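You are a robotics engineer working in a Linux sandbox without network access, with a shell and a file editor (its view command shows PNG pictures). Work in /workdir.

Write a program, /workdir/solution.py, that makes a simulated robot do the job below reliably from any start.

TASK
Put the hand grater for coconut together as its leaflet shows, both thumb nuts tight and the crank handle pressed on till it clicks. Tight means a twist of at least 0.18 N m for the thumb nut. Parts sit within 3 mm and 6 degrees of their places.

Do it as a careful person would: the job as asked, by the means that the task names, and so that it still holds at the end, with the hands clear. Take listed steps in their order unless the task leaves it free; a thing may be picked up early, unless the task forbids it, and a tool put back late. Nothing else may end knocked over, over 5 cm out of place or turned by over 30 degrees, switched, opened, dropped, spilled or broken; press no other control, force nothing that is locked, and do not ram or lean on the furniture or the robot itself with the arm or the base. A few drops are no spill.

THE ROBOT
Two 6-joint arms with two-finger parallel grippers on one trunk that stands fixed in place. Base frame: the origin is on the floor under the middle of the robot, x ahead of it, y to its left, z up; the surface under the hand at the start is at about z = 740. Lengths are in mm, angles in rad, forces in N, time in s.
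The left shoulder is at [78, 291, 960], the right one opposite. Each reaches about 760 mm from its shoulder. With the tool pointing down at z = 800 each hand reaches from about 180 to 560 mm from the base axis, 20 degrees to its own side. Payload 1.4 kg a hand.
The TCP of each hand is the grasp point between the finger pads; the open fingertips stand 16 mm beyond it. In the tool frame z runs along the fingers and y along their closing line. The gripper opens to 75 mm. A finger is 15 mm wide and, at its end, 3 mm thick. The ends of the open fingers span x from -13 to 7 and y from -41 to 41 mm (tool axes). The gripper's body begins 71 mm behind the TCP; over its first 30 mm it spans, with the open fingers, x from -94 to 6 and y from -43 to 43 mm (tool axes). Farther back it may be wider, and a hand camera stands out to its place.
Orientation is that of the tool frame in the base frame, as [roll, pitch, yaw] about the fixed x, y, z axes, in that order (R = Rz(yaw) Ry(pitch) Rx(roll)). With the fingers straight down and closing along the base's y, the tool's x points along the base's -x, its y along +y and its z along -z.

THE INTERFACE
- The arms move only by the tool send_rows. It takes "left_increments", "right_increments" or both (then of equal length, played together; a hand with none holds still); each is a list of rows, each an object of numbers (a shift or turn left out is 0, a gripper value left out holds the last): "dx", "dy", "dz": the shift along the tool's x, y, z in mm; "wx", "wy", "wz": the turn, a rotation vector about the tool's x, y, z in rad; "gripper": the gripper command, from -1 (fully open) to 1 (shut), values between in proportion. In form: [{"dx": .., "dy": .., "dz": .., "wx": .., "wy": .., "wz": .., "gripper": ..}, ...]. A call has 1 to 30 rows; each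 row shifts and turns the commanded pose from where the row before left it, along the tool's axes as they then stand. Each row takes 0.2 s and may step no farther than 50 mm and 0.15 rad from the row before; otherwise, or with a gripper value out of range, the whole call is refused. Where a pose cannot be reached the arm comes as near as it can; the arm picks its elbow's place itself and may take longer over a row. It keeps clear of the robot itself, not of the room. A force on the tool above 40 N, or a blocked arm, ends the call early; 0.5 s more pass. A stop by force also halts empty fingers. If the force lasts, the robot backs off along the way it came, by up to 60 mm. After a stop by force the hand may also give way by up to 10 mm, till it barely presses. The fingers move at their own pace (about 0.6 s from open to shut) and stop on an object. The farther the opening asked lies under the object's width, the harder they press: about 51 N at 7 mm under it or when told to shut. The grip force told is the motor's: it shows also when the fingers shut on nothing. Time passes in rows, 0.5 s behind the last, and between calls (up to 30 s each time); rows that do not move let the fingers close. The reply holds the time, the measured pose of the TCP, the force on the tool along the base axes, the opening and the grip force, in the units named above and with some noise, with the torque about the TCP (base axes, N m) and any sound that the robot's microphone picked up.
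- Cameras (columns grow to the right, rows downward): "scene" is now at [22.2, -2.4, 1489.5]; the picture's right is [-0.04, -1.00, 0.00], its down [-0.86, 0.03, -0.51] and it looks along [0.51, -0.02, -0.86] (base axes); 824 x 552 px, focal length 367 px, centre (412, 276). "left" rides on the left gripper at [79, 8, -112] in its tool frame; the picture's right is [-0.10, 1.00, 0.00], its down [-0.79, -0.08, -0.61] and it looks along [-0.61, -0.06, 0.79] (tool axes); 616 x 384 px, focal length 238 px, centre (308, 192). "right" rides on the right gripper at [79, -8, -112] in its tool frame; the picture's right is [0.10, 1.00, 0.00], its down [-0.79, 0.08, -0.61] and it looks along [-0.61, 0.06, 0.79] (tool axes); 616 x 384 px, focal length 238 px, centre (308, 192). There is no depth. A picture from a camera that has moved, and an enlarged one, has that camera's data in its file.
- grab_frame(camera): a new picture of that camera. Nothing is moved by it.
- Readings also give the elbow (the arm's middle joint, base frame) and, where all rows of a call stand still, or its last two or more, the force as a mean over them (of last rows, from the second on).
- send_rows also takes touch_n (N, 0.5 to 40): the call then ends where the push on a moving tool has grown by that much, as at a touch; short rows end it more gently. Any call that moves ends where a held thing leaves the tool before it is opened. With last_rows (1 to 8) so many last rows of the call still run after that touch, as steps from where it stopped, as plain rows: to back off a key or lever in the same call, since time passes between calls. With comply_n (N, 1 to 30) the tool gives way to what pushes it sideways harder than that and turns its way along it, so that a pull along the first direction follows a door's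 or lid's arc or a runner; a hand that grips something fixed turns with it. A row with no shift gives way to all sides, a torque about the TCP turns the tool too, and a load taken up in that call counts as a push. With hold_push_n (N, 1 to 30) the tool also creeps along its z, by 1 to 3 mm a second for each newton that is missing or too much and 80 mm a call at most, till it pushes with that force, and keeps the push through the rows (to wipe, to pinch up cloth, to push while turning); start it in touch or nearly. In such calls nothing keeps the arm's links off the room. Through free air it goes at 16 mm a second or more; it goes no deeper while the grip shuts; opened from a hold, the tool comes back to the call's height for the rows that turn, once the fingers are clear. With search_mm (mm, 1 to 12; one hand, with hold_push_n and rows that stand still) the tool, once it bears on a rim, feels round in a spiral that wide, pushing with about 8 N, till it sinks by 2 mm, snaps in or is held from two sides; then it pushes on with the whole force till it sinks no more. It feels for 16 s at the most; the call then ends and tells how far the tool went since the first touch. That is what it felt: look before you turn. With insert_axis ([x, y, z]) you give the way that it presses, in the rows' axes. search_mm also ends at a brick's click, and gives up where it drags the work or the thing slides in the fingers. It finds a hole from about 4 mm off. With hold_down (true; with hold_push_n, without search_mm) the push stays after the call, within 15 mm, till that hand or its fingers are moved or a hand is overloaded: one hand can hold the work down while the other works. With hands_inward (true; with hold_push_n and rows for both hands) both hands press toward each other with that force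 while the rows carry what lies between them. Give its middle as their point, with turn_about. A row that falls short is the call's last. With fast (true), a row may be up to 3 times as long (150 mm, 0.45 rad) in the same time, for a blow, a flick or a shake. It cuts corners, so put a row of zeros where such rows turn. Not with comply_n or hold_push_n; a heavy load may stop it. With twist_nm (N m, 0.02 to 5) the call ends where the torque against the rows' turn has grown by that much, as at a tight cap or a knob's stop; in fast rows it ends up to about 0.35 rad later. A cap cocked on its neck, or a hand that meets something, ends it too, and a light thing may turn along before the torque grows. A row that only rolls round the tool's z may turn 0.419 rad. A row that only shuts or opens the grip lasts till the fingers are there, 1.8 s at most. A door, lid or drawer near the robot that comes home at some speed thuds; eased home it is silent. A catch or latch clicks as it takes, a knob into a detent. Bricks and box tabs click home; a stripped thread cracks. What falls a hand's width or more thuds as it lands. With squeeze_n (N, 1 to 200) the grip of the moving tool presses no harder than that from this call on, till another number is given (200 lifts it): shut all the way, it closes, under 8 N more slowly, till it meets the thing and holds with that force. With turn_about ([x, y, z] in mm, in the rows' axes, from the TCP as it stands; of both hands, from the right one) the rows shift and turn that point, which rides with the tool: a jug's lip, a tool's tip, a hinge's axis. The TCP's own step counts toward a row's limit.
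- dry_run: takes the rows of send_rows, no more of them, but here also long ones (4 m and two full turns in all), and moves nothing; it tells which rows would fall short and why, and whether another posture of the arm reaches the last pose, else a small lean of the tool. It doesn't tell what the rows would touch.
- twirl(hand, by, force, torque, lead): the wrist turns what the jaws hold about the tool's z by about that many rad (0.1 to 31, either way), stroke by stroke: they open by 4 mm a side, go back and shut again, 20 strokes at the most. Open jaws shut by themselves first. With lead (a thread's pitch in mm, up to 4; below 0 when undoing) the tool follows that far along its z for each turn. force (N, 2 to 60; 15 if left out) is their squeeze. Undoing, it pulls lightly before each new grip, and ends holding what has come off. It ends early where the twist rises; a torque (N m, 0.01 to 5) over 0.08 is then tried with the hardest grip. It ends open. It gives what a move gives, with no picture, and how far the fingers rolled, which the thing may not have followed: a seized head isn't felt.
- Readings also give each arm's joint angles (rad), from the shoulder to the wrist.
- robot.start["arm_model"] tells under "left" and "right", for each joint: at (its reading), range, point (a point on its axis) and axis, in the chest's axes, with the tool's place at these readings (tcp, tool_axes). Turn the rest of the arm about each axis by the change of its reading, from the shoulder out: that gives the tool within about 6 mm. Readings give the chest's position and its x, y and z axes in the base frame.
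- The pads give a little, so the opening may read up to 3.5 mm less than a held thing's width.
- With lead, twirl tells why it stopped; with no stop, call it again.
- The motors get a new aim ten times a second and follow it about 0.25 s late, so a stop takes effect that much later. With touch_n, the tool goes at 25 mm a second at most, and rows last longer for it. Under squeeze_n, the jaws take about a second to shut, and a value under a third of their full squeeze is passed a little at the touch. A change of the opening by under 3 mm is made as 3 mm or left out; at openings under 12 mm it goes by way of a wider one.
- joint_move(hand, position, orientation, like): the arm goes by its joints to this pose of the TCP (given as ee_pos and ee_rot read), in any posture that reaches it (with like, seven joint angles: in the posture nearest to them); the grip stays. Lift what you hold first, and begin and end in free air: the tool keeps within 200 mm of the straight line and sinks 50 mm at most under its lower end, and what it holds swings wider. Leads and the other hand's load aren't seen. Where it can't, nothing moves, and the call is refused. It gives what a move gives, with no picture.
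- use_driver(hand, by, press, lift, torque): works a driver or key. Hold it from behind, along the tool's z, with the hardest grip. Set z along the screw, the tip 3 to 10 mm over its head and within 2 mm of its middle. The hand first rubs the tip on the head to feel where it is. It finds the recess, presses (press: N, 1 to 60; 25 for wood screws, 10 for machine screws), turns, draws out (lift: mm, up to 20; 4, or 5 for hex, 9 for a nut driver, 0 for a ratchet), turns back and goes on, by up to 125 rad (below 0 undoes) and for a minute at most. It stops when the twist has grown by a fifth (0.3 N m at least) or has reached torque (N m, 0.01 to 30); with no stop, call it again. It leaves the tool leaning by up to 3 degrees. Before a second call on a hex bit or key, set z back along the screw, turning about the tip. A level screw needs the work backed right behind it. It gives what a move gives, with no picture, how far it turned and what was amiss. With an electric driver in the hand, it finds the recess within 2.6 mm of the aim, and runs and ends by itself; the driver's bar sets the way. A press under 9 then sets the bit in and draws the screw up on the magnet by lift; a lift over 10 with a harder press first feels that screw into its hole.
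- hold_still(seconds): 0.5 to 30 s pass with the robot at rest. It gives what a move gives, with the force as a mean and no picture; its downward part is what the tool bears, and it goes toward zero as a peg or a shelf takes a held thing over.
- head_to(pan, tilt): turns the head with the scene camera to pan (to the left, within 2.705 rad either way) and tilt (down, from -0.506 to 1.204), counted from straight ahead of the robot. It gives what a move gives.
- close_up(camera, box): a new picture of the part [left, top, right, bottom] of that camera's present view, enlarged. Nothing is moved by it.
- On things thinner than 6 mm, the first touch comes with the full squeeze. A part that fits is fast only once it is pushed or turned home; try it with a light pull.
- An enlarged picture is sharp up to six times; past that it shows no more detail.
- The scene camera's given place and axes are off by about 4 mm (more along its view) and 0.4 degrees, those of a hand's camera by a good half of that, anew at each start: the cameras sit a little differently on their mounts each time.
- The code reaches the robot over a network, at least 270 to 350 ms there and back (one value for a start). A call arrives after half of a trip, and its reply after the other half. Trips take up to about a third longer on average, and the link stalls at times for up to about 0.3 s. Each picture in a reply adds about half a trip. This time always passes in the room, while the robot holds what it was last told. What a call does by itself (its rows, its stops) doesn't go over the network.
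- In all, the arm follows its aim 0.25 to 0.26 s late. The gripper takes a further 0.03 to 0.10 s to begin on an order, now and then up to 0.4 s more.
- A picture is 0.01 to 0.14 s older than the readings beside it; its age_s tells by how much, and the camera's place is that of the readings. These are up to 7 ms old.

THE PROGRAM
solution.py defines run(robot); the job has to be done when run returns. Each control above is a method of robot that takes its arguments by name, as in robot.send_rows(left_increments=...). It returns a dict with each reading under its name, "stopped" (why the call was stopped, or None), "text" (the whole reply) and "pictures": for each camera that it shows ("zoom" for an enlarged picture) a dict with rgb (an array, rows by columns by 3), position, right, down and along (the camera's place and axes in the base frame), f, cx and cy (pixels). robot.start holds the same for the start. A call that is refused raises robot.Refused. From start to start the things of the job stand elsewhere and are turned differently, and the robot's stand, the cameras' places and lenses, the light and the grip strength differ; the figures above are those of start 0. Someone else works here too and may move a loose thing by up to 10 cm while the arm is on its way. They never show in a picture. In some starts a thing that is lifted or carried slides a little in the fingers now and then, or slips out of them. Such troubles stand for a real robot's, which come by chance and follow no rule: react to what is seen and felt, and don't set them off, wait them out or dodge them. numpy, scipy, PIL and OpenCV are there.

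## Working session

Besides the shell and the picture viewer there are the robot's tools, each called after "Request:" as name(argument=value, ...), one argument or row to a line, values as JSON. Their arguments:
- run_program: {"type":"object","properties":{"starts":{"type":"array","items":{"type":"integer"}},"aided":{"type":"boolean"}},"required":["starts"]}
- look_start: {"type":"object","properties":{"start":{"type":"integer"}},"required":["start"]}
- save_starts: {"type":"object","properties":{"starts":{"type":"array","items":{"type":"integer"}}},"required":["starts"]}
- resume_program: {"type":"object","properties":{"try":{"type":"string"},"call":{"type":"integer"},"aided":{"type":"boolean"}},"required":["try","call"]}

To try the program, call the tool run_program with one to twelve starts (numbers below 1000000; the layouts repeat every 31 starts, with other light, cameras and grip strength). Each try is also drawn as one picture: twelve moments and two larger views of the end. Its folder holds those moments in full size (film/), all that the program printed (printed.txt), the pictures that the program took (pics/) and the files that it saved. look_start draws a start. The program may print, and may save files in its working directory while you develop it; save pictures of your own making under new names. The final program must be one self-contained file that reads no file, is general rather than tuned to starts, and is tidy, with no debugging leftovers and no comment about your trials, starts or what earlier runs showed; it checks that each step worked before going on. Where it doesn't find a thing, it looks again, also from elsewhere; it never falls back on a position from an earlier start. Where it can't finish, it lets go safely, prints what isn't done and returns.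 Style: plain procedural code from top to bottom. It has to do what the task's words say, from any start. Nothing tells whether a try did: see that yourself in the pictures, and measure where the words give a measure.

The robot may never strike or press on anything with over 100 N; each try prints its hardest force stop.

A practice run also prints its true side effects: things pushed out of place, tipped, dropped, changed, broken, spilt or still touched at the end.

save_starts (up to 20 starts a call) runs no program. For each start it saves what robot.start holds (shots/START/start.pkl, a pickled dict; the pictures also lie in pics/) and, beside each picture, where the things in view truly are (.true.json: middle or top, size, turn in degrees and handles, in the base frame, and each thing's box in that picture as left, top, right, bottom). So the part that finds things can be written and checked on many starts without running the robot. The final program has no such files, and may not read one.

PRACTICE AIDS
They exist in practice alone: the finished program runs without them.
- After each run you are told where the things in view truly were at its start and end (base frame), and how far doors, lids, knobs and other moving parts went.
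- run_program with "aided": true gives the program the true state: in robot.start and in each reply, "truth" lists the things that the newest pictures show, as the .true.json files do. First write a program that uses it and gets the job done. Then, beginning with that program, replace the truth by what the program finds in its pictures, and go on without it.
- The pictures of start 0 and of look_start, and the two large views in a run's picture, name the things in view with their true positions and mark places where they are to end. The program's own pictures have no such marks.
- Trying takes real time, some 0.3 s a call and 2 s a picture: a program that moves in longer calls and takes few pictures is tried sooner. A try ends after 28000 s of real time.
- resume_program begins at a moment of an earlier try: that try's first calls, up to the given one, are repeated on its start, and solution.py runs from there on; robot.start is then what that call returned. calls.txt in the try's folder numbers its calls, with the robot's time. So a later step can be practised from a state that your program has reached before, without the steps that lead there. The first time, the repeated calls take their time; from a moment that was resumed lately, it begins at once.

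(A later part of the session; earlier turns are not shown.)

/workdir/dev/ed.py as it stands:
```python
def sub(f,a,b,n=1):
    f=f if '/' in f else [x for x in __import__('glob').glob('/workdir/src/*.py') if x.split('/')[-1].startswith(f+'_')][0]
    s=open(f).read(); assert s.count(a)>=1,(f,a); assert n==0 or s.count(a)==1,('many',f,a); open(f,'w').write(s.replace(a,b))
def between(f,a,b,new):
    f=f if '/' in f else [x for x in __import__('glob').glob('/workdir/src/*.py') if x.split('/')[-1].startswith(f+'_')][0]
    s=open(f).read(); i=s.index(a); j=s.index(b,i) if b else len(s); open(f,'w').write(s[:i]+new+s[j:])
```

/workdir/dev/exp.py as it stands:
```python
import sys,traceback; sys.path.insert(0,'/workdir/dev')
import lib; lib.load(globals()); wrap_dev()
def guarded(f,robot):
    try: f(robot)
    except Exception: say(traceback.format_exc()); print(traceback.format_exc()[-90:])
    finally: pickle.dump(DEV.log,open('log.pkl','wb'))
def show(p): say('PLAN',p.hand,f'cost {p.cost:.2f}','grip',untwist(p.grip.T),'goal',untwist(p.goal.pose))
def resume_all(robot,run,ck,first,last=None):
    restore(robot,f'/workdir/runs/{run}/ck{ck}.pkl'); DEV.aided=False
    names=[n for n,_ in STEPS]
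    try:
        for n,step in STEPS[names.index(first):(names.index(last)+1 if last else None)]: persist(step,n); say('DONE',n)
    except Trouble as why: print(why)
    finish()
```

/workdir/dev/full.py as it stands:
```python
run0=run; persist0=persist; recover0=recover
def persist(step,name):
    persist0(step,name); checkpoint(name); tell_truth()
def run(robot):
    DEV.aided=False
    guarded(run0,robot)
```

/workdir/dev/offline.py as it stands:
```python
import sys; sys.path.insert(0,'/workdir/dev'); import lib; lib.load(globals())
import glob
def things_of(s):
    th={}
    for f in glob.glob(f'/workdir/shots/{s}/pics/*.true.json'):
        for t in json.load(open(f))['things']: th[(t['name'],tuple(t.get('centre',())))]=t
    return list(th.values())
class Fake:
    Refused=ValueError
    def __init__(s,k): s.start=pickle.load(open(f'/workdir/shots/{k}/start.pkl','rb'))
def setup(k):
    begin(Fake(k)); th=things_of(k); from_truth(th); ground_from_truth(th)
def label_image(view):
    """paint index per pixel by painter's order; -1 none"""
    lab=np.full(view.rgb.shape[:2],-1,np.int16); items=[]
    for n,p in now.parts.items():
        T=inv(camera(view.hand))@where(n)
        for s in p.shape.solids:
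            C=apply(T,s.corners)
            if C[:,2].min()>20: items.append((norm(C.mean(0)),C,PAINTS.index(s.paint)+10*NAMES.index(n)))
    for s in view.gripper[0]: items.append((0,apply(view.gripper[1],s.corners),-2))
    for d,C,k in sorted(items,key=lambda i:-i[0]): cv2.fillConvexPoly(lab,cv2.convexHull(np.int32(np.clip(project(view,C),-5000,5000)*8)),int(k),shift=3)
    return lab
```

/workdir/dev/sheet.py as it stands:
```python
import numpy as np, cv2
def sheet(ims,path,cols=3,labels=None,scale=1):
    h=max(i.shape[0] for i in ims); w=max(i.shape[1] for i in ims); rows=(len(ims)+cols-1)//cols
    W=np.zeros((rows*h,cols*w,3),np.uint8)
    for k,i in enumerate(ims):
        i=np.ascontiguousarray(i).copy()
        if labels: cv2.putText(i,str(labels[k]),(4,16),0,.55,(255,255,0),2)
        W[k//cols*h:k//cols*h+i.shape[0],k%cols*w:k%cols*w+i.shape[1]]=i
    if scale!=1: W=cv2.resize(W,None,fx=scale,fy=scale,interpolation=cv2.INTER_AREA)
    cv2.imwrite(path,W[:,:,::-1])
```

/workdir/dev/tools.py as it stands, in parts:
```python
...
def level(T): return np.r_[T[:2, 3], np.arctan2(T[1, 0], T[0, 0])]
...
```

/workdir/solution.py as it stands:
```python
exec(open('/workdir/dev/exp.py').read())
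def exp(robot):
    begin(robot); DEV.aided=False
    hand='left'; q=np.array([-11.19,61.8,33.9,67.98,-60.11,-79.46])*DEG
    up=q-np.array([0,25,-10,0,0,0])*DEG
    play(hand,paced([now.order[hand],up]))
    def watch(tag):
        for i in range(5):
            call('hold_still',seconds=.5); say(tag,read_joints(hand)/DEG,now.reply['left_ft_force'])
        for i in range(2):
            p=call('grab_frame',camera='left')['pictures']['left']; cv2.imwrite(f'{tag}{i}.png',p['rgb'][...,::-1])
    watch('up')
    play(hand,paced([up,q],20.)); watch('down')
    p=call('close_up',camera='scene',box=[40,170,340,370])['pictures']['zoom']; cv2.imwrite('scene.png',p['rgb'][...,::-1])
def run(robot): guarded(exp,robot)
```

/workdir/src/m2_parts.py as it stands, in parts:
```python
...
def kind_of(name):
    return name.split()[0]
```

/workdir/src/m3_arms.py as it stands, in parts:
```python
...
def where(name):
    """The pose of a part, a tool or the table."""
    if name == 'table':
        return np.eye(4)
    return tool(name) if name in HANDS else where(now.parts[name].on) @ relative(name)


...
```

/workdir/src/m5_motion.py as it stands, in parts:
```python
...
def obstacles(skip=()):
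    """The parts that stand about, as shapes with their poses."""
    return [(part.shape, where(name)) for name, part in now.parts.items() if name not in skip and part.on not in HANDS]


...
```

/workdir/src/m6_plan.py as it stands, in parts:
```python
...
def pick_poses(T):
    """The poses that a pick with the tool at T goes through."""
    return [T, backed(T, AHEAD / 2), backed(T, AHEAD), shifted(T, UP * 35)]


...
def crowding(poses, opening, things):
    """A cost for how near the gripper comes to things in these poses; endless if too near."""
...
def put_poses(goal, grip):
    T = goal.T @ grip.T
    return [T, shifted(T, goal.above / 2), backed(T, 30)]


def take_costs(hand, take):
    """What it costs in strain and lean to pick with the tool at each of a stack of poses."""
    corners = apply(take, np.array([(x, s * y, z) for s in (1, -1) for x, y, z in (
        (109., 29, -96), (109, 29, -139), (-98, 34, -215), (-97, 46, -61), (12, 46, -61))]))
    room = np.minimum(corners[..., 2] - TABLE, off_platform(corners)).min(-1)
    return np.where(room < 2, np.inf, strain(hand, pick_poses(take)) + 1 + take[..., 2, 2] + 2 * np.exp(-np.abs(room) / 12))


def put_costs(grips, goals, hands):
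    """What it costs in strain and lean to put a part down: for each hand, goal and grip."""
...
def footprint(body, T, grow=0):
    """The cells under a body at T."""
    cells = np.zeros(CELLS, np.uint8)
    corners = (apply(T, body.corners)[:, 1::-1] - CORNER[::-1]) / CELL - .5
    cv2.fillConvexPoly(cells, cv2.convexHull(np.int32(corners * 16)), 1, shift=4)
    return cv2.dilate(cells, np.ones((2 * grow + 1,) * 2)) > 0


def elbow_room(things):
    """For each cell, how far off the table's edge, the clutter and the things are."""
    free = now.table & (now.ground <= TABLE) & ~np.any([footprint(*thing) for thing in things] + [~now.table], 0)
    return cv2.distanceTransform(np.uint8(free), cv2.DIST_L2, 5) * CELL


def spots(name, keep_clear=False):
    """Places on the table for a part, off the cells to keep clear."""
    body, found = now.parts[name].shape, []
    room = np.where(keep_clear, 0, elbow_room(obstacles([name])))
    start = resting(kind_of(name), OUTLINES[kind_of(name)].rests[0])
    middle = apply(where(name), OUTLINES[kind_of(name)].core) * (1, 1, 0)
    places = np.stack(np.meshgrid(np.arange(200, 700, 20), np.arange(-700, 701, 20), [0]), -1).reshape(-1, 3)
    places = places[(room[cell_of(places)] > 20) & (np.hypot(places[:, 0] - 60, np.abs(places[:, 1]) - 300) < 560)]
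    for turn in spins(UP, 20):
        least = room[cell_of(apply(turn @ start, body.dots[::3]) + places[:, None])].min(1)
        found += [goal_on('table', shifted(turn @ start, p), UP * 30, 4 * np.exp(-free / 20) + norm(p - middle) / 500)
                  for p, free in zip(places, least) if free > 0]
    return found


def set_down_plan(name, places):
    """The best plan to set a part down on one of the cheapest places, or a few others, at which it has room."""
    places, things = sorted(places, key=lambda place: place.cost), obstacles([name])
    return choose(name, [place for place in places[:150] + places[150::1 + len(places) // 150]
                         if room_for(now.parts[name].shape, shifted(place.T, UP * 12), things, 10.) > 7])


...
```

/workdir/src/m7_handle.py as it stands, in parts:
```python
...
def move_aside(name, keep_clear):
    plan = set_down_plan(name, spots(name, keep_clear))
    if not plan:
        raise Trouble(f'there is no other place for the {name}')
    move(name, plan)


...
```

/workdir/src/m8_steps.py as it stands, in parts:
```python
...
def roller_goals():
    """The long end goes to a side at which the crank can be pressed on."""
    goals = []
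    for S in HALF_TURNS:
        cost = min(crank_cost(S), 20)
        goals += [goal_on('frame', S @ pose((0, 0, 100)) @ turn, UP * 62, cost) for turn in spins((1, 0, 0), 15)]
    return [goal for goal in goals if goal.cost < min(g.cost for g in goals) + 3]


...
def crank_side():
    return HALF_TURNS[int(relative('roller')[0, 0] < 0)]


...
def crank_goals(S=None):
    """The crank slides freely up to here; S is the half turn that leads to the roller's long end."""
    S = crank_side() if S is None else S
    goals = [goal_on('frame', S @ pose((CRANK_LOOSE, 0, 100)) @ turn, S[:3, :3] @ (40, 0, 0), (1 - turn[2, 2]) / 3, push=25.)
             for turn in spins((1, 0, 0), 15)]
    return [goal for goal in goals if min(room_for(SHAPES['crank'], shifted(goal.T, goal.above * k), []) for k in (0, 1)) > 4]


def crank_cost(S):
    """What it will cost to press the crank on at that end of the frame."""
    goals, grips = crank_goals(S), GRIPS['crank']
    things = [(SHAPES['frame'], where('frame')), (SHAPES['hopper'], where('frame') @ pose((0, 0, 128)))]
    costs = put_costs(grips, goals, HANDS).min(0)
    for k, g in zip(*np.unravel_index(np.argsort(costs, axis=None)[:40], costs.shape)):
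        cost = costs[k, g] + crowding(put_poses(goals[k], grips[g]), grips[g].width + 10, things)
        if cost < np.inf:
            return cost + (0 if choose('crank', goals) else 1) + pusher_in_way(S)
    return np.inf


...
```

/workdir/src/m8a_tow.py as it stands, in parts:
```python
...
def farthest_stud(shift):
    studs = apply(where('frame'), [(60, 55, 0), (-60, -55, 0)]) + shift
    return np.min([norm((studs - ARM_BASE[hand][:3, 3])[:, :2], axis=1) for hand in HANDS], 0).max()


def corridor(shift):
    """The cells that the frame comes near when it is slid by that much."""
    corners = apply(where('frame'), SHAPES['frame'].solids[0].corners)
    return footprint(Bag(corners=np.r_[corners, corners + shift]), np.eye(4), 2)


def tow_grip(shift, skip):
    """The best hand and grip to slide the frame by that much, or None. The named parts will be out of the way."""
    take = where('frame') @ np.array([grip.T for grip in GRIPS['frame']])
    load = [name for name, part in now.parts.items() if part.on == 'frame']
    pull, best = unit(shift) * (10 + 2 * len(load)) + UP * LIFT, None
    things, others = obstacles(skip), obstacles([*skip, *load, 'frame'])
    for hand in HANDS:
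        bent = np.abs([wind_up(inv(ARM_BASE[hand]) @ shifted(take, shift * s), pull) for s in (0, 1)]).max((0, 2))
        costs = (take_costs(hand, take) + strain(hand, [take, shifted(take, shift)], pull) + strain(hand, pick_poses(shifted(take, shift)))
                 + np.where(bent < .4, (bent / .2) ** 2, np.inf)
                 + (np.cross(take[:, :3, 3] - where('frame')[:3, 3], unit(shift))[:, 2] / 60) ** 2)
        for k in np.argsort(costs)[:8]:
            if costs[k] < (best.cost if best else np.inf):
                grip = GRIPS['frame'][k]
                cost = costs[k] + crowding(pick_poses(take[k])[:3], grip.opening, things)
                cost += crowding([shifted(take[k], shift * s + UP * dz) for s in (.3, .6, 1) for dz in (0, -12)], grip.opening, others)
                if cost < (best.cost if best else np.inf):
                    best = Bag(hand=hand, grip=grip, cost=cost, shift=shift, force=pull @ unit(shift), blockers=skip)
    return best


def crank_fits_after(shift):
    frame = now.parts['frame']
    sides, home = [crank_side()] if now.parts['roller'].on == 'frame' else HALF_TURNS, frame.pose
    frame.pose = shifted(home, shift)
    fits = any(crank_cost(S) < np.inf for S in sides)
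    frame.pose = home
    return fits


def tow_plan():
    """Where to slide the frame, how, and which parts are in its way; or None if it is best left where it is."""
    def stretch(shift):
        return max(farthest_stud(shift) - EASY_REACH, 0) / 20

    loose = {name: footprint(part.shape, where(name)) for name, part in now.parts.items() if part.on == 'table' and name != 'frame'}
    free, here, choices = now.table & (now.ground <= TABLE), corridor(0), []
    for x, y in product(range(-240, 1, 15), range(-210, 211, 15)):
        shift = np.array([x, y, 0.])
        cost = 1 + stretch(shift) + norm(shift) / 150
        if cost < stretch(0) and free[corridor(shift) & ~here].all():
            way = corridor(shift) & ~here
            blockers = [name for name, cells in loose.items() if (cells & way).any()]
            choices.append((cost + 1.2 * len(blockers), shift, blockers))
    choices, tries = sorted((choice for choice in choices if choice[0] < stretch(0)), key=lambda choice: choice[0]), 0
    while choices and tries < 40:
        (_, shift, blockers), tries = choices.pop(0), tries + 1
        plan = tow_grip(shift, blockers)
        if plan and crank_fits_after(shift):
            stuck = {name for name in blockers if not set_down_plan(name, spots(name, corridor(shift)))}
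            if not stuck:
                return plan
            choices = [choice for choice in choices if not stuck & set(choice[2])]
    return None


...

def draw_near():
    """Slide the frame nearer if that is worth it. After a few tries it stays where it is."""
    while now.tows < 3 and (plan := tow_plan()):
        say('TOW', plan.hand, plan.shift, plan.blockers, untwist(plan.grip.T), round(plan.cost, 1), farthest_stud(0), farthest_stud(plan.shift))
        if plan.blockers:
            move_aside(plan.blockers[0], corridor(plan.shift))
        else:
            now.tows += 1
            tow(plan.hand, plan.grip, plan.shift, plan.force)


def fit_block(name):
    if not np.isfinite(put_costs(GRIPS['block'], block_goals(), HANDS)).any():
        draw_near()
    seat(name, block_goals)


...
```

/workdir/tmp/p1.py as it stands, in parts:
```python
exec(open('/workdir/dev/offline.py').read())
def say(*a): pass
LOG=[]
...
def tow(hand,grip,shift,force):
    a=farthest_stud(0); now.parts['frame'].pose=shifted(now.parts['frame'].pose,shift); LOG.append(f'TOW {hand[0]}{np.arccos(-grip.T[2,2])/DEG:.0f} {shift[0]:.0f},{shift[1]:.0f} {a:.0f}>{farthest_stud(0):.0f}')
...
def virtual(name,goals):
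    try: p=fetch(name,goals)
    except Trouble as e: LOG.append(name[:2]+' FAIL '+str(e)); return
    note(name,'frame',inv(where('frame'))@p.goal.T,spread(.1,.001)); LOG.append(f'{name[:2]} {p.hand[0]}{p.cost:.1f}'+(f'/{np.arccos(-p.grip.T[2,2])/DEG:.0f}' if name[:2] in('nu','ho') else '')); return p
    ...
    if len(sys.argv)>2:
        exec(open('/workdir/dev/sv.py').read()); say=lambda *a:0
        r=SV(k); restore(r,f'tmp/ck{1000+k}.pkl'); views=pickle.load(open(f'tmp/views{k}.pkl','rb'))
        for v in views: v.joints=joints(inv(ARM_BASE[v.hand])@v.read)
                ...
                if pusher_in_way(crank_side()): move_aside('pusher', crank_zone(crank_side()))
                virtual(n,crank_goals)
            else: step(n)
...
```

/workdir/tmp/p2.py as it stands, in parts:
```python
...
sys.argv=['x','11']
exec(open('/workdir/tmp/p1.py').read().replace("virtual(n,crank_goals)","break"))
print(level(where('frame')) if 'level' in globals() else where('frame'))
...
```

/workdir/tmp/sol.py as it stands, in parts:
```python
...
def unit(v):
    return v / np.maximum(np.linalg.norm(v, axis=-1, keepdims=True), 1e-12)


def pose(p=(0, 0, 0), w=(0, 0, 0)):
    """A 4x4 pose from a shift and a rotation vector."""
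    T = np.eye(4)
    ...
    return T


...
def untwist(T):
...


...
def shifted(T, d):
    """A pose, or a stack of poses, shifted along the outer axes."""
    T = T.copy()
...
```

```bash
cd /workdir && cat > tmp/e1.py <<'EOF'
import sys; sys.path.insert(0,'dev')
from ed import *
between('m8a','def crank_fits_after','def tow_plan','''def hemmed_in(name):
    """Whether no good grip reaches a loose part once the hopper is on."""
    grips, things = GRIPS[kind_of(name)], obstacles() + [(SHAPES['hopper'], where('frame') @ pose((0, 0, 128)))]
    take = where(name) @ np.array([grip.T for grip in grips])
    costs = np.min([take_costs(hand, take) for hand in HANDS], 0)
    return not any(costs[g] + crowding(pick_poses(take[g])[:3], grips[g].opening, things) < 1.8 for g in np.argsort(costs)[:40])


def after_tow(shift, loose):
    """With the frame slid by that much: whether the crank can be pressed on, and which of the loose parts are hemmed in."""
    frame = now.parts['frame']
    sides, home = [crank_side()] if now.parts['roller'].on == 'frame' else HALF_TURNS, frame.pose
    frame.pose = shifted(home, shift)
    fits = any(crank_cost(S) < np.inf for S in sides)
    hemmed = [name for name in loose if fits and gap(where(name), where('frame'))[0] < 280 and hemmed_in(name)]
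    frame.pose = home
    return fits, [name for name in hemmed if not hemmed_in(name)]


''')
sub('m8a','''        plan = tow_grip(shift, blockers)
        if plan and crank_fits_after(shift):
            stuck = {name for name in blockers if not set_down_plan(name, spots(name, corridor(shift)))}
''','''        plan = tow_grip(shift, blockers)
        fits, hemmed = after_tow(shift, [name for name in loose if name not in blockers]) if plan else (False, [])
        if fits:
            plan.blockers = blockers + hemmed
            stuck = {name for name in plan.blockers if not set_down_plan(name, spots(name, corridor(shift)))}
''')
sub('m8a',"force=pull @ unit(shift), blockers=skip)","force=pull @ unit(shift))")
between('m8a','def draw_near','def fit_block','''def draw_near():
    """Slide the frame nearer if that is worth it. After a few tries it stays where it is."""
    while now.towing < 4 and (plan := tow_plan()):
        say('TOW', plan.hand, plan.shift, plan.blockers, untwist(plan.grip.T), round(plan.cost, 1), farthest_stud(0), farthest_stud(plan.shift))
        now.towing += .3 if plan.blockers else 1
        if plan.blockers:
            move_aside(plan.blockers[0], corridor(plan.shift))
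        else:
            tow(plan.hand, plan.grip, plan.shift, plan.force)


''')
sub('m3','now.tows','now.towing')
sub('m6','''def elbow_room(things):
    """For each cell, how far off the table's edge, the clutter and the things are."""
    free = now.table & (now.ground <= TABLE) & ~np.any([footprint(*thing) for thing in things] + [~now.table], 0)
''','''def elbow_room(things, keep_clear):
    """For each cell, how far off the table's edge, the clutter, the things and the cells to keep clear are."""
    free = (now.ground <= TABLE) & ~np.any([footprint(*thing) for thing in things] + [~now.table | keep_clear], 0)
''')
sub('m6',"room = np.where(keep_clear, 0, elbow_room(obstacles([name])))","room = elbow_room(obstacles([name]), keep_clear)")
EOF
python tmp/e1.py; grep -n "tows" dev/*.py; sed -i 's/now.tows/now.towing/' dev/*.py
python - <<'EOF'
s=open('/workdir/tmp/p1.py').read()
s=s.replace("exec(open('/workdir/dev/offline.py').read())\n","import sys\nexec(open('/workdir/dev/sv.py').read())\n",1).replace("exec(open('/workdir/dev/sv.py').read()); say=lambda *a:0\n","pass\n")
open('/workdir/tmp/p1.py','w').write(s)
EOF
(python tmp/p1.py 0,1,2,3,4,5,6,7,8,9 > tmp/o1.txt 2>&1 & python tmp/p1.py 10,11,12,13,14,15,16,17,18,19 > tmp/o2.txt 2>&1; wait; cat tmp/o1.txt tmp/o2.txt)
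```

```text
dev/tools.py:60:    d,DEV.n=pickle.load(open(path,'rb')); now.picked_at={}; now.tows=0; vars(now).update(d); now.robot=robot
 0 pa l1.5 nudge r1.5 bl r0.9 (blo l1) bl l0.9 ro r1.6 (pus l1) TOW l60 -105,-15 571>469 ho l0.9/30 nu r0.7/15 [r10/140] nu r1.3/30 [r10/140] (cra r3) cr r1.4 pu l1.4 7s
 1 pa l1.3 nudge l0.7 (blo l1) bl l0.6 (blo r2) bl r0.9 ro l2.2 TOW l60 -105,-15 572>474 ho l0.4/20 nu r0.9/15 [l30/150] nu r0.9/15 [r10/130] (cra r2) cr r1.4 pu r1.3 8s
 2 pa l1.6 nudge l1.3 bl l0.7 (rol l2) TOW r40 -75,0 590>521 bl l3.1 ro l3.4 ho l1.5/30 nu r0.8/15 [r30/150] nu r3.3/45 [l40/65] cr FAIL no grip takes the crank to its place pu r1.7 75s
 3 pa r1.3 nudge r0.8 bl r1.3 (blo r2) bl r2.0 ro r1.8 TOW r60 -90,0 590>502 ho l3.6/50 nu r0.8/15 [r10/115] nu r1.3/30 [r50/75] cr r1.1 pu r1.3 3s
 4 pa r1.3 nudge r0.6 (blo r1) bl r0.5 bl r0.7 ro r1.3 TOW r60 -75,0 546>471 ho r0.9/30 nu r0.4/0 [r30/140] nu r0.8/15 [r10/150] cr r1.1 pu r1.0 3s
 5 pa l1.1 nudge l0.8 bl l0.9 (blo l2) bl r0.9 ro r2.7 (nut r1) TOW l60 -105,0 569>475 ho l1.2/20 nu l0.5/0 [l30/150] nu r0.8/15 [r10/120] cr r1.1 pu r1.6 5s
 6 pa l1.2 nudge l0.7 (blo l1) bl l0.8 (blo l2) bl l1.4 ro l2.5 TOW l60 -150,-15 619>491 ho l0.5/10 nu l1.1/15 [l30/150] nu r1.2/30 [l20/110] (pus r1) cr r1.5 pu r1.3 5s
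 7 (blo l1) (rol l2) (hop r4) TOW r50 -150,15 678>530 (pan r2) TOW r40 -45,30 530>478 pa r1.2 nudge l0.4 bl l0.3 bl l0.5 ro r2.6 ho r1.8/40 nu l0.7/0 [l30/150] nu l1.8/30 [l10/150] cr r2.5 pu r3.0 8s
 8 pa l1.7 nudge l1.0 bl l1.2 bl r1.5 ro l3.7 (nut r1) TOW l60 -150,0 621>487 ho l1.2/30 nu r0.8/15 [l30/150] nu r1.0/15 [r40/85] (pus r1) cr r1.1 pu r1.3 5s
 9 pa l1.2 nudge r0.5 bl r1.0 bl r0.9 ro r2.1 ho l2.6/40 nu r0.9/15 [l30/140] nu r1.2/30 [r40/75] (cra r3) cr r1.4 pu r1.3 9s
10 pa l1.2 nudge l0.5 (blo l1) bl l0.3 bl l0.7 ro l2.0 TOW l60 -30,-30 507>473 ho l0.2/10 nu l0.6/0 [l30/150] nu l1.3/30 [l10/150] (pus l1) cr l1.3 pu l0.9 6s
11 pa l1.1 nudge l0.7 bl l0.9 bl r1.6 ro l2.7 (cra r2) TOW l60 -150,-45 622>470 ho l1.0/20 nu r1.0/0 [r10/130] nu r0.8/15 [l30/150] cr r1.4 pu r1.5 4s
12 pa l1.2 nudge l0.6 bl l0.7 bl l2.0 ro l1.4 (nut l1) TOW l60 -105,0 570>466 ho l2.0/40 nu l1.4/30 [l10/125] nu l0.7/15 [l10/150] cr l1.1 pu l1.1 5s
13 pa l1.3 nudge r0.8 bl r0.9 bl l1.1 ro r1.7 TOW l60 -120,0 581>472 ho l1.0/30 nu r1.0/15 [l30/150] nu r0.9/15 [r10/130] cr r1.2 pu r1.4 3s
14 pa l1.1 nudge l0.5 bl l2.0 bl l2.3 ro l0.9 ho l0.5/0 nu l0.5/0 [l30/150] nu l1.2/15 [r70/70] cr l1.6 pu l1.5 2s
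15 pa l1.1 nudge l0.8 (blo l1) bl l0.9 (blo l2) bl r1.4 ro l1.7 (nut l1) TOW r30 -180,0 623>471 ho l0.5/10 nu r0.8/15 [r10/125] nu l0.4/0 [l30/150] (cra l4) cr l1.7 pu r1.3 9s
16 pa l1.0 nudge l0.5 bl l2.3 (blo l1) bl l0.5 ro l1.1 TOW r60 -60,0 523>466 ho l0.3/0 nu l0.5/0 [l30/150] nu l1.4/30 [l10/150] cr l1.7 pu l1.0 4s
17 pa l1.9 nudge r0.5 bl r1.2 (blo l3) bl l0.8 ro r2.9 ho l1.5/30 nu r0.8/0 [l30/150] nu r0.8/15 [r40/85] (pus r1) (cra r3) cr r1.4 pu r1.5 6s
18 pa l1.1 nudge l0.5 bl l0.5 bl l0.5 ro l1.0 TOW l60 -60,0 528>469 ho l0.7/20 nu l0.4/0 [l30/150] nu l0.8/15 [l10/150] cr l1.5 pu l1.2 3s
19 pa l1.3 nudge r0.7 bl r0.8 bl l1.6 ro r2.4 TOW l60 -90,0 559>473 ho l1.8/40 nu r0.8/0 [r10/140] nu r0.9/15 [r10/130] cr r1.1 pu r1.2 2s
```

```bash
cd /workdir && cat > tmp/p2.py <<'EOF'
import sys
sys.argv=['x','2']
exec(open('/workdir/tmp/p1.py').read().replace("virtual(n,crank_goals)","break"))
print(level(where('frame')) if 'level' in globals() else where('frame'))
for n in now.parts: print(n, now.parts[n].on, where(n)[:3,3].round())
g=crank_goals(); print(len(g), [crank_cost(S) for S in HALF_TURNS], crank_side()[0,0], where('frame')[:3,0])
grips=GRIPS['crank']; c=put_costs(grips,g,HANDS); print(np.isfinite(c).sum((1,2)))
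things=obstacles(['crank'])
for idx in np.argsort(c,axis=None)[:10]:
    h,k,gi=np.unravel_index(idx,c.shape)
    print(h,k,gi,round(c[h,k,gi],2),crowding(put_poses(g[k],grips[gi]),grips[gi].width+10,things), untwist(g[k].pose).round(2))
print(len(spots('crank')))
take=where('crank')@np.array([x.T for x in grips])
for h in HANDS:
    tc=take_costs(h,take)
    print(h,[(int(i),round(tc[i],2),round(crowding(pick_poses(take[i])[:3],grips[i].opening,things+[(SHAPES['crank'],where('crank'))]),2)) for i in np.flatnonzero(np.isfinite(tc))])
EOF
python tmp/p2.py | sed 's/np.float64//g'
```

```text
 2 pa l1.6 nudge l1.3 bl l0.7 (rol l2) TOW r40 -75,0 590>521 bl l3.1 ro l3.4 ho l1.5/30 nu r0.8/15 [r30/150] nu r3.3/45 [l40/65] 4s
[470.    36.     3.05]
frame table [470.  36. 740.]
pan frame [470.  36. 758.]
block 1 frame [410.  41. 822.]
block 2 frame [530.  31. 822.]
roller frame [470.  36. 840.]
hopper frame [470.  36. 868.]
pusher table [ 465. -124.  740.]
crank table [307. -77. 754.]
nut 1 frame [405. -14. 877.]
nut 2 frame [535.  86. 877.]
24 [(0.3453057521406474), (3.594858093936302)] -1.0 [-1.    0.09  0.  ]
[ 0 11]
1 22 12 1.69 inf [-88.     0.   100.    -0.    -0.81   3.03]
1 0 15 1.85 inf [-88.     0.   100.     0.     0.     3.14]
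1 23 13 1.9 inf [-88.     0.   100.    -0.    -0.41   3.11]
1 21 11 1.99 0.6078552761893664 [-88.    0.  100.   -0.   -1.2   2.9]
1 1 16 2.16 inf [-88.     0.   100.     0.     0.41   3.11]
1 20 9 2.18 0.11518663436845906 [-88.     0.   100.    -0.    -1.57   2.72]
1 21 10 2.25 inf [-88.    0.  100.   -0.   -1.2   2.9]
1 11 45 2.58 inf [-88.     0.   100.     0.     3.11   0.41]
1 12 47 2.71 0.11902450171820989 [-88.     0.   100.     0.     3.14   0.  ]
1 9 42 2.79 inf [-88.    0.  100.    0.    2.9   1.2]
5184
left [(35, (1.04), (0.65)), (36, (0.51), inf), (37, (0.32), inf), (38, (0.28), inf), (39, (0.44), inf), (40, (1.5), inf), (42, (1.55), inf), (43, (0.52), (0.67)), (44, (0.27), (0.48)), (45, (0.51), inf), (57, (1.33), inf), (58, (0.22), inf), (59, (0.42), (0.41))]
right [(42, (1.5), inf), (43, (0.43), (0.67)), (44, (0.09), (0.48)), (45, (0.03), inf), (46, (0.08), inf), (47, (0.47), inf), (50, (1.35), inf), (51, (0.18), (0.65)), (52, (0.04), (0.41)), (53, (0.01), inf), (54, (0.08), inf), (55, (0.5), inf), (59, (0.69), (0.41)), (60, (0.17), (0.22)), (61, (0.12), (0.35)), (62, (0.41), (0.46))]
```

Request:
look_start(
  start=2,
)

```text
time: 0.0
left_ee_pos: [290.4, 165.2, 989.5]
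left_ee_rot: [3.14, 0.003, 3.138]
left_ft_force: [0.4, -0.3, -0.4]
left_torque: [0.0, 0.03, 0.01]
left_gripper_width: 74.9
left_grasp_force: 0.2
left_joint angles: [0.459, 0.126, 0.0, 1.653, 1.36, 1.574, 0.456]
left_elbow: [107.9, 276.0, 1222.1]
right_ee_pos: [311.2, -120.8, 989.3]
right_ee_rot: [-3.138, 0.003, -3.135]
right_ft_force: [0.2, 0.2, 0.0]
right_torque: [-0.01, 0.02, 0.0]
right_gripper_width: 74.9
right_grasp_force: 0.0
right_joint angles: [0.548, 0.283, 0.0, 1.466, 1.393, 1.574, 0.543]
right_elbow: [140.0, -251.0, 1213.8]
chest position: [-0.2, 0.1, 960.1]
chest axes: [[1.0, 0.0004, 0.0], [-0.0004, 1.0, 0.0], [0.0, 0.0, 1.0]]
pictures: runs/039_start2/pics/000_scene.png, runs/039_start2/pics/000_right.png, runs/039_start2/pics/000_left.png
```

```bash
cd /workdir && cat > tmp/e1.py <<'EOF'
import sys; sys.path.insert(0,'dev')
from ed import *
sub('m8',"min(g.cost for g in goals) + 3]","min(g.cost for g in goals) + 1.1]")
sub('m8',"""    things = [(SHAPES['frame'], where('frame')), (SHAPES['hopper'], where('frame') @ pose((0, 0, 128)))]
""","""    things = [(SHAPES[kind], where('frame') @ pose(p)) for kind, p in (
        ('frame', (0, 0, 0)), ('hopper', (0, 0, 128)), ('nut', (60, 55, NUT_TIGHT)), ('nut', (-60, -55, NUT_TIGHT)))]
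""")
EOF
python tmp/e1.py
(python tmp/p1.py 0,1,2,3,4,5,6,7,8,9 > tmp/o1.txt 2>&1 & python tmp/p1.py 10,11,12,13,14,15,16,17,18,19 > tmp/o2.txt 2>&1; wait; cat tmp/o1.txt tmp/o2.txt | cut -c1-230; python tmp/p1.py 0,2,3,4,5,7 sv > tmp/o1.txt 2>&1 & python tmp/p1.py 8,10,12,13,16,18 sv > tmp/o2.txt 2>&1; wait; cat tmp/o1.txt tmp/o2.txt)
```

```text
 0 pa l1.5 nudge r1.5 bl r0.9 (blo l1) bl l0.9 ro r1.6 (pus l1) TOW l60 -105,-15 571>469 ho l0.9/30 nu r0.7/15 [r10/140] nu r1.3/30 [r10/140] (cra r3) cr r1.4 pu l1.4 7s
 1 pa l1.3 nudge l0.7 (blo l1) bl l0.6 (blo r2) bl r0.9 ro l2.2 TOW l60 -105,-15 572>474 ho l0.4/20 nu r0.9/15 [l30/150] nu r0.9/15 [r10/130] (cra r2) cr r1.4 pu r1.3 8s
 2 pa l1.6 nudge l1.3 bl l0.7 (rol l2) TOW r40 -75,0 590>521 bl l3.1 (rol l2) ro l1.0 ho l1.5/30 nu r0.8/15 [r30/150] nu r3.3/45 [l40/65] cr l1.4 pu r1.7 6s
 3 pa r1.3 nudge r0.8 bl r1.3 (blo r2) bl r2.0 ro r1.8 TOW r60 -90,0 590>502 ho l3.6/50 nu r0.8/15 [r10/115] nu r1.3/30 [r50/75] cr r1.1 pu r1.3 3s
 4 pa r1.3 nudge r0.6 (blo r1) bl r0.5 bl r0.7 ro r1.3 TOW r60 -75,0 546>471 ho r0.9/30 nu r0.4/0 [r30/140] nu r0.8/15 [r10/150] cr r1.1 pu r1.0 3s
 5 pa l1.1 nudge l0.8 bl l0.9 (blo l2) bl r0.9 ro r2.7 (nut r1) TOW l60 -105,0 569>475 ho l1.2/20 nu l0.5/0 [l30/150] nu r0.8/15 [r10/120] cr r1.1 pu r1.6 6s
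 6 pa l1.2 nudge l0.7 (blo l1) bl l0.8 (blo l2) bl l1.4 ro l2.5 TOW l60 -150,-15 619>491 ho l0.5/10 nu l1.1/15 [l30/150] nu r1.2/30 [l20/110] (pus r1) cr r1.5 pu r1.3 6s
 7 (blo l1) (rol l2) (hop r4) TOW r50 -150,15 678>530 (pan r2) TOW r40 -45,30 530>478 pa r1.2 nudge l0.4 bl l0.3 bl l0.5 ro r2.6 ho r1.8/40 nu l0.7/0 [l30/150] nu l1.8/30 [l10/150] cr r2.5 pu r3.0 9s
 8 pa l1.7 nudge l1.0 bl l1.2 bl r1.5 ro l3.7 (nut r1) TOW l60 -150,0 621>487 ho l1.2/30 nu r0.8/15 [l30/150] nu r1.0/15 [r40/85] (pus r1) cr r1.1 pu r1.3 5s
 9 pa l1.2 nudge r0.5 bl r1.0 bl r0.9 ro r2.1 ho l2.6/40 nu r0.9/15 [l30/140] nu r1.2/30 [r40/75] (cra r3) cr r1.4 pu r1.3 9s
10 pa l1.2 nudge l0.5 (blo l1) bl l0.3 bl l0.7 ro l2.0 TOW l60 -30,-30 507>473 ho l0.2/10 nu l0.6/0 [l30/150] nu l1.3/30 [l10/150] (pus l1) cr l1.3 pu l0.9 6s
11 pa l1.1 nudge l0.7 bl l0.9 bl r1.6 ro l2.7 (cra r2) TOW l60 -150,-45 622>470 ho l1.0/20 nu r1.0/0 [r10/130] nu r0.8/15 [l30/150] cr r1.4 pu r1.5 4s
12 pa l1.2 nudge l0.6 bl l0.7 bl l2.0 ro l1.4 (nut l1) TOW l60 -105,0 570>466 ho l2.0/40 nu l1.4/30 [l10/125] nu l0.7/15 [l10/150] cr l1.1 pu l1.1 5s
13 pa l1.3 nudge r0.8 bl r0.9 bl l1.1 ro r1.7 TOW l60 -120,0 581>472 ho l1.0/30 nu r1.0/15 [l30/150] nu r0.9/15 [r10/130] cr r1.2 pu r1.4 3s
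14 pa l1.1 nudge l0.5 bl l2.0 bl l2.3 ro l0.9 ho l0.5/0 nu l0.5/0 [l30/150] nu l1.2/15 [r70/70] cr l1.6 pu l1.5 2s
15 pa l1.1 nudge l0.8 (blo l1) bl l0.9 (blo l2) bl r1.4 ro l1.7 (nut l1) TOW r30 -180,0 623>471 ho l0.5/10 nu r0.8/15 [r10/125] nu l0.4/0 [l30/150] (cra l4) cr l1.7 pu r1.3 9s
16 pa l1.0 nudge l0.5 bl l2.3 (blo l1) bl l0.5 ro l1.1 TOW r60 -60,0 523>466 ho l0.3/0 nu l0.5/0 [l30/150] nu l1.4/30 [l10/150] cr l1.7 pu l1.0 4s
17 pa l1.9 nudge r0.5 bl r1.2 (blo l3) bl l0.8 ro r2.9 ho l1.5/30 nu r0.8/0 [l30/150] nu r0.8/15 [r40/85] (pus r1) (cra r3) cr r1.4 pu r1.5 6s
18 pa l1.1 nudge l0.5 bl l0.5 bl l0.5 ro l1.0 TOW l60 -60,0 528>469 ho l0.7/20 nu l0.4/0 [l30/150] nu l0.8/15 [l10/150] cr l1.5 pu l1.2 3s
19 pa l1.3 nudge r0.7 bl r0.8 bl l1.6 ro r2.4 TOW l60 -90,0 559>473 ho l1.8/40 nu r0.8/0 [r10/140] nu r0.9/15 [r10/130] cr r1.1 pu r1.2 3s
 0 pa l1.5 nudge r1.2 bl r0.8 (blo l1) bl l1.0 ro r1.5 (pus l1) (cra r2) TOW l60 -105,-15 571>469 ho l1.0/30 nu r0.8/0 [r10/140] nu r1.3/30 [r10/140] cr r1.4 pu r1.4 6s
 2 pa l1.6 nudge l1.2 bl l0.6 (rol l1) (nut r1) TOW l50 -120,0 586>476 bl l0.8 (rol l2) ro l0.8 ho l1.0/20 nu r0.6/0 [r30/150] nu r3.2/45 [l10/115] cr l1.5 pu r1.5 9s
 4 pa r1.3 nudge r0.6 bl r3.3 bl r0.8 ro r1.2 TOW r50 -90,-15 554>464 ho r0.9/30 nu r0.4/0 [r30/140] nu r0.7/0 [r10/150] (pus r1) cr r1.4 pu r0.9 3s
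 5 pa l1.1 nudge r0.8 (blo l2) bl r0.8 bl l0.9 ro r2.6 (nut r1) TOW l60 -105,-15 571>469 ho l1.3/30 nu l0.5/0 [l30/150] nu r0.8/15 [r10/115] cr r1.4 pu r1.4 4s
 7 (pan l5) pa r2.0 nudge FAIL (blo l3) bl l2.4 (hop l3) TOW r50 -180,135 674>470 bl l0.4 ro l2.4 ho l1.1/10 nu l0.5/0 [l30/150] nu l1.9/30 [l10/150] cr FAIL no grip takes the crank to its place (pus r3) pu l0.8 13s
 8 pa l1.7 nudge l1.0 bl l1.2 bl r1.5 ro l3.6 (nut r1) TOW r60 -150,0 619>486 ho l1.2/30 nu r1.0/15 [l30/150] nu r1.1/15 [r40/85] (pus r1) cr r1.4 pu r1.2 5s
12 pa l1.2 nudge l0.7 bl l0.7 bl l2.5 ro l1.3 TOW l60 -105,0 570>466 ho l2.2/40 nu l1.4/30 [l10/125] nu l0.8/0 [l10/150] cr l1.4 pu l1.0 2s
13 pa l1.3 nudge r0.8 bl l1.4 bl r0.9 ro r1.8 TOW l60 -120,0 584>474 ho l1.2/30 nu r1.1/15 [l30/150] nu r1.1/15 [r40/75] cr r1.4 pu r1.4 2s
```

```bash
cd /workdir && cat dev/mk.sh dev/d.sh; ls runs/037_start12/*.pkl; dev/mk.sh 037.12 206 "hopper" && cat solution.py | tail -20
```

```text
#!/bin/bash
# mk.sh RUN.START CK FIRST [LAST] : solution.py = resume stub
r=${1%%.*}; s=${1#*.}
cat > /workdir/solution.py <<X
exec(open('/workdir/dev/exp.py').read())
exec(open('/workdir/dev/full.py').read())
def run(robot): guarded(lambda r: resume_all(r,'$(printf %03d $r)_start$s',$2,'$3',$( [ -n "$4" ] && echo "'$4'" || echo None)),robot)
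X
#!/bin/bash
# usage: d.sh RUN [from-call] [max lines] [keep-pattern] : compact debug log (default: only say() lines and failed looks)
r=${1%%.*}; s=${1#*.}; [ "$s" = "$1" ] && s="*"; f=$(ls -d runs/$(printf %03d $r)_start$s | head -1)/dbg.txt
sed -E "s/ (left|right) joints allow.*//; s/send_rows \{'(left|right)_increments': ([0-9]+)/rows \1 \2/; s/ +/ /g; s/\[ /[/g; s/ \]/]/g" $f | awk -F'[][|]' -v n=${2:-0} '($2=="" || $2+0>=n || $0 !~ /^\[/)' | grep -E "${4:-.}" | { if [ -z "$4" ]; then grep -vE "\] (rows .*g [0-9.-]+ ?$|hold_still \{[^}]*\} ?$|look .*ok=True)"; else cat; fi; } | cut -c1-220 | head -${3:-50}
runs/037_start12/ck124.pkl
runs/037_start12/ck150.pkl
runs/037_start12/ck176.pkl
runs/037_start12/ck206.pkl
runs/037_start12/ck273.pkl
runs/037_start12/ck351.pkl
runs/037_start12/ck76.pkl
runs/037_start12/log.pkl
exec(open('/workdir/dev/exp.py').read())
exec(open('/workdir/dev/full.py').read())
def run(robot): guarded(lambda r: resume_all(r,'031_start12',206,'hopper',None),robot)
```

```bash
cd /workdir && dev/mk.sh 37.12 206 "hopper" && cat solution.py | tail -1; cat dev/exp.py dev/full.py | head -70; grep -n "def err\|def truth_of\|def rel\|def level" -A3 dev/tools.py
```

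```text
def run(robot): guarded(lambda r: resume_all(r,'037_start12',206,'hopper',None),robot)
import sys,traceback; sys.path.insert(0,'/workdir/dev')
import lib; lib.load(globals()); wrap_dev()
def guarded(f,robot):
    try: f(robot)
    except Exception: say(traceback.format_exc()); print(traceback.format_exc()[-90:])
    finally: pickle.dump(DEV.log,open('log.pkl','wb'))
def show(p): say('PLAN',p.hand,f'cost {p.cost:.2f}','grip',untwist(p.grip.T),'goal',untwist(p.goal.pose))
def resume_all(robot,run,ck,first,last=None):
    restore(robot,f'/workdir/runs/{run}/ck{ck}.pkl'); DEV.aided=False
    names=[n for n,_ in STEPS]
    try:
        for n,step in STEPS[names.index(first):(names.index(last)+1 if last else None)]: persist(step,n); say('DONE',n)
    except Trouble as why: print(why)
    finish()
run0=run; persist0=persist; recover0=recover
def persist(step,name):
    persist0(step,name); checkpoint(name); tell_truth()
def run(robot):
    DEV.aided=False
    guarded(run0,robot)
65:def rel(n,on='frame'):
66-    d=untwist(inv(where(on))@where(n)); return np.r_[d[:3],d[3:]/DEG]
67:def err(h,T):
68-    S=tool(h); return np.r_[S[:3,3]-T[:3,3],rotvec(S[:3,:3]@T[:3,:3].T)/DEG]
69-
70-def ground_from_truth(things,keep=False):
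--
90:def level(T): return np.r_[T[:2, 3], np.arctan2(T[1, 0], T[0, 0])]
91:def truth_of(name,zmin=800):
92-    for e in DEV.log[::-1]:
93-        th=e['reply'].get('truth') or []
94-        for t in th:
```

Request:
resume_program(
  try="037_start12",
  call=206,
  aided=true,
)

```text
start 12: the program ran to its end; ended at 1050 s after 373 calls; force stops 0; side effects: none; picture: runs/040_start12/film.png
truly, at the start (base frame, mm): grater frame middle [573.0, 410.0, 812.0], turned -90.0 degrees; catch pan middle [399.0, 627.0, 758.0], turned -90.0 degrees; bearing block middle [356.0, 414.0, 762.0], turned -144.0 degrees; bearing block middle [337.0, 301.0, 762.0], turned -93.0 degrees; pinned roller middle [429.0, 447.0, 763.0], turned 180.0 degrees; feed hopper middle [575.0, 621.0, 765.0], turned -92.0 degrees; wooden pusher middle [504.0, 143.0, 781.0], turned -153.0 degrees; crank handle middle [393.0, 217.0, 753.0], turned -8.0 degrees; thumb nut middle [631.0, 238.0, 754.0], turned -72.0 degrees; thumb nut middle [474.0, 259.0, 754.0], turned -92.0 degrees; brown carton front bottom flap middle [389.0, -250.0, 742.0], turned to 0.0 degrees (shut 90.0, open 0.0); brown carton left bottom flap middle [393.0, -215.0, 749.0], turned to 0.0 degrees (shut 90.0, open 0.0); brown carton back bottom flap middle [389.0, -420.0, 752.0], turned to 0.0 degrees (shut 90.0, open 0.0); brown carton left wall middle [483.0, -215.0, 749.0], turned to 2.0 degrees (shut 90.0, open 0.0); brown carton back wall middle [483.0, -420.0, 752.0], turned to 178.0 degrees (shut 90.0, open 0.0); brown carton front top flap middle [577.0, -250.0, 742.0], turned to 0.0 degrees (shut 90.0, open 0.0)
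truly, at the end (base frame, mm): grater frame middle [573.0, 410.0, 812.0], turned -90.0 degrees; catch pan middle [573.0, 410.0, 776.0], turned -90.0 degrees; bearing block middle [574.0, 470.0, 844.0], turned -90.0 degrees; bearing block middle [573.0, 349.0, 844.0], turned -90.0 degrees; pinned roller middle [574.0, 393.0, 840.0], turned 180.0 degrees; feed hopper middle [575.0, 621.0, 765.0], turned -92.0 degrees; wooden pusher middle [504.0, 143.0, 781.0], turned -153.0 degrees; crank handle middle [393.0, 217.0, 753.0], turned -8.0 degrees; thumb nut middle [464.0, 257.0, 752.0], turned -80.0 degrees; brown carton back bottom flap middle [389.0, -420.0, 752.0], turned to 0.0 degrees (shut 90.0, open 0.0); brown carton right bottom flap middle [393.0, -455.0, 745.0], turned to -0.0 degrees (shut 90.0, open 0.0); brown carton back wall middle [483.0, -420.0, 752.0], turned to 178.0 degrees (shut 90.0, open 0.0); brown carton front bottom flap middle [389.0, -250.0, 742.0], turned to 0.0 degrees (shut 90.0, open 0.0); brown carton left bottom flap middle [393.0, -215.0, 749.0], turned to 0.0 degrees (shut 90.0, open 0.0)
truly, parts that move: brown carton front bottom flap turns from 90 (shut) to 0 (open) degrees: 0 at the start, 0 to 0 on the way, 0 at the end; brown carton left bottom flap turns from 90 (shut) to 0 (open) degrees: 0 at the start, 0 to 0 on the way, 0 at the end; brown carton back bottom flap turns from 90 (shut) to 0 (open) degrees: 0 at the start, 0 to 0 on the way, 0 at the end; brown carton left wall turns from 90 (shut) to 0 (open) degrees: 2 at the start, 2 to 2 on the way, 2 at the end; brown carton back wall turns from 90 (shut) to 0 (open) degrees: 178 at the start, 178 to 178 on the way, 178 at the end; brown carton front top flap turns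 from 90 (shut) to 0 (open) degrees: 0 at the start, 0 to 0 on the way, 0 at the end; brown carton left top flap turns from 90 (shut) to 0 (open) degrees: 0 at the start, 0 to 0 on the way, 0 at the end; brown carton back top flap turns from 90 (shut) to 0 (open) degrees: 0 at the start, 0 to 0 on the way, 0 at the end
hopper: the left camera does not find the nut 2
hopper: the nut 2 cannot be found
hopper: the nut 2 cannot be found
hopper: the nut 2 cannot be found
hopper: the nut 2 cannot be found
hopper: the nut 2 cannot be found
the hopper could not be fitted
```

```bash
cd /workdir && dev/d.sh 40 0 45 "MOVE|TOW|look|reach|TROUBLE|rows" 
```

```text
[206|331] TOW left [-90. 0. 0.] ['nut 2'] [60. 51. 110.27 1.58 1.58 -0.91] 2.0 566.13685237445 476.781541059884
[206|331] MOVE nut 2 left 1.27 [-0.52 1.93 21. 1.91 2.49 0.] [480. 240. 2.79]
[207|340] rows left 30} pos [490.5 248.3 887.9] F [-1.2 0.4 1.] M [0. -0.01 0.01] w 42.1 g 0.2 
[208|341] rows left 1} pos [489.6 248.3 888.] F [-1.9 0.3 0.4] M [-0.03 -0.01 -0.02] w 42.1 g 0.0 
[209|341] look left ('nut 2',) ok=True f=720 1.3s corr 3.3mm 0.53deg fra 32/86/100/0.5 cra 201/57/77/1.2! nut2 67/75/82/2.0
[210|344] rows left 4} pos [490.8 251.8 819.5] F [1.9 -0.4 0.3] M [-0.01 0.02 0.02] w 42.1 g 0.1 
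[211|344] look left ('nut 2',) ok=True f=721 1.1s corr 1.1mm 0.66deg cra 140/59/62/1.6 nut2 65/78/68/1.9
[212|347] rows left 9} pos [489.6 253.2 790.9] F [-0.5 0.8 0.3] M [0. -0.01 -0.01] w 42.1 g 0.0 
[213|347] look left ('nut 2',) ok=True f=721 1.1s corr 0.7mm 0.09deg cra 118/61/77/0.7 nut2 63/78/81/1.6
[213|347] reach 20 [5.41 -11.25 7.28] [2.55 1.46 0.06]
[214|350] rows left 9} pos [476.7 255.2 783.] F [-0.3 0.5 -0.2] M [-0.01 0.02 0.02] w 42.1 g 0.0 
[215|350] look left ('nut 2',) ok=False f=724 1.1s corr 0.4mm 0.73deg cra 88/67/95/2.3 nut2 66/44/64/2.7!
[215|350] TROUBLE hopper the left camera does not find the nut 2
[216|352] rows left 1} pos [476.8 255.4 783.2] F [-0.9 -0.1 0.] M [0.02 0.01 0.03] w 42.1 g 0.1 
[217|353] rows left 1} pos [478.1 255.1 784.] F [-0.9 -0.2 0.5] M [0.01 -0.02 -0.02] w 56.2 g 0.0 
[218|354] rows left 2} pos [477.1 255.9 802.3] F [1.8 -0.7 -1.8] M [0.01 -0.01 0.03] w 56.2 g 0.1 
[219|360] rows left 24} pos [450. 244.2 1002.8] F [0.2 -0.4 -0.7] M [-0.01 -0.03 -0.01] w 0.0 g 41.0 
[220|360] look left ('nut 2',) ok=False f=724 2.2s corr 3.0mm 0.39deg fra 263/71/97/0.9 rol 27/78/63/1.2 cra 205/71/55/1.9 nut2 66/45/68/2.3!
[221|364] rows left 14} pos [404.6 289.2 1000.5] F [-0.1 0.2 -0.6] M [0.01 -0.01 0.] w 0.0 g 40.3 
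[222|364] look left ('nut 2',) ok=False f=724 1.2s corr 3.3mm 0.31deg fra 373/71/99/0.6 pan 48/73/94/2.3 pus 252/69/100/1.3 cra 142/57/99/0.5! nut2 65/41/74/3.4!
[223|367] rows left 2} pos [405.8 289.7 1000.4] F [0.5 -0.4 0.1] M [-0.05 0.02 0.05] w 0.0 g 40.5 
[224|367] look left () ok=True f=238 1.3s corr 1.0mm 0.28deg fra 309/77/96/1.0 hop 209/76/82/1.8 pan 66/78/83/1.0 rol 53/76/100/0.4 pus 102/73/100/0.5 cra 78/80/94/0.8 blo1 62/74/44/0.1 blo2 58/71/55/0.4
[226|372] rows left 14} pos [454. 331.7 1006.8] F [-0.6 0.4 0.2] M [-0.03 0. 0.01] w 0.0 g 39.8 
[227|372] look left () ok=True f=238 1.3s corr 1.5mm 0.28deg fra 218/74/97/0.8 pan 75/71/96/1.0 rol 64/67/100/1.1 pus 77/77/100/0.8 cra 53/86/87/0.4 blo1 84/73/87/0.5 nut1 25/84/100/0.5
[229|380] rows left 27} pos [450.6 244.2 1005.6] F [1.1 -0.8 -0.1] M [-0.02 -0.01 0.01] w 0.0 g 40.8 
[230|380] look left () ok=True f=238 2.1s corr 2.1mm 0.37deg fra 254/72/96/0.7 pan 45/79/69/1.1 rol 57/68/89/1.0 pus 24/85/100/0.8 cra 79/82/91/0.6 blo1 75/80/89/0.9 blo2 40/68/65/0.3 nut1 30/84/100/0.9
[232|383] rows left 6} pos [392.8 76.5 1007.4] F [0.6 -0.1 0.7] M [0.02 0.01 0.02] w 0.0 g 40.2 
[233|383] look left () ok=True f=238 1.4s corr 0.6mm 0.31deg pus 98/71/100/0.9 cra 57/80/93/0.7 nut1 19/75/100/0.4
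[236|388] rows left 11} pos [373.2 441.1 999.3] F [-0.7 -0.4 -1.2] M [-0.02 0.01 0.01] w 0.0 g 40.9 
[237|388] look left () ok=True f=238 1.3s corr 1.9mm 0.55deg fra 211/79/94/0.4 hop 140/81/82/2.0 pan 74/78/97/0.6 rol 48/72/100/1.8 pus 140/72/99/1.3 cra 80/79/91/0.6 blo1 62/69/47/0.6 nut1 23/74/100/0.3
[239|392] rows left 9} pos [371.8 139.7 998.5] F [-1.8 0.6 -2.] M [-0.06 -0.03 0.02] w 0.0 g 40.4 
[240|392] look left () ok=True f=238 1.7s corr 1.7mm 0.25deg fra 343/76/97/0.9 pan 99/75/88/0.3 rol 60/58/93/0.6 pus 100/72/100/0.6 cra 78/74/100/1.1 blo1 85/71/69/0.9 nut1 21/73/100/0.4
[242|397] rows left 11} pos [399.4 499. 1006.5] F [-0.4 0.3 0.1] M [0.01 -0.02 0.01] w 0.0 g 40.6 
[243|397] look left () ok=True f=238 1.4s corr 2.6mm 0.31deg fra 360/74/98/0.6 hop 171/83/94/0.6 pan 60/81/85/0.7 rol 62/73/84/0.4 cra 21/77/95/0.8 blo1 45/69/60/0.4 blo2 79/73/61/0.3
[245|402] rows left 15} pos [278.8 15.1 999.9] F [0.4 -0.3 0.4] M [0.02 -0.02 0.01] w 0.0 g 40.3 
[246|402] look left () ok=True f=238 1.8s corr 1.7mm 0.34deg pus 131/68/100/0.5 cra 23/80/100/0.9 nut1 36/80/100/0.7
[247|407] rows left 16} pos [198.3 482.8 1018.2] F [0.2 0.4 1.1] M [-0.02 0.02 -0.04] w 0.0 g 40.0 
[248|410] rows right 11} pos [420.6 -427.1 1000.7] F [-0.5 -0.2 -0.7] M [0.01 -0.03 0.02] w 0.0 g 45.0 
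[249|410] look right () ok=True f=238 1.2s corr 0.1mm 0.03deg
[250|414] rows right 14} pos [358.9 -446.6 999.3] F [1.3 0.7 -0.5] M [-0.03 -0.01 -0.01] w 0.0 g 45.3 
[251|414] look right () ok=True f=238 1.2s corr 0.0mm 0.01deg
[252|418] rows right 12} pos [288.2 -58.3 1003.2] F [-0.1 -1.3 -1.1] M [-0.03 -0.02 -0.01] w 0.0 g 45.1 
[253|418] look right () ok=True f=238 1.2s corr 0.0mm 0.00deg
[254|424] rows right 21} pos [443.9 -267. 1001.2] F [-2.5 -0.1 -0.9] M [-0.04 -0.04 0.01] w 0.0 g 44.9 
[255|424] look right () ok=True f=238 1.4s corr 0.0mm 0.00deg
```

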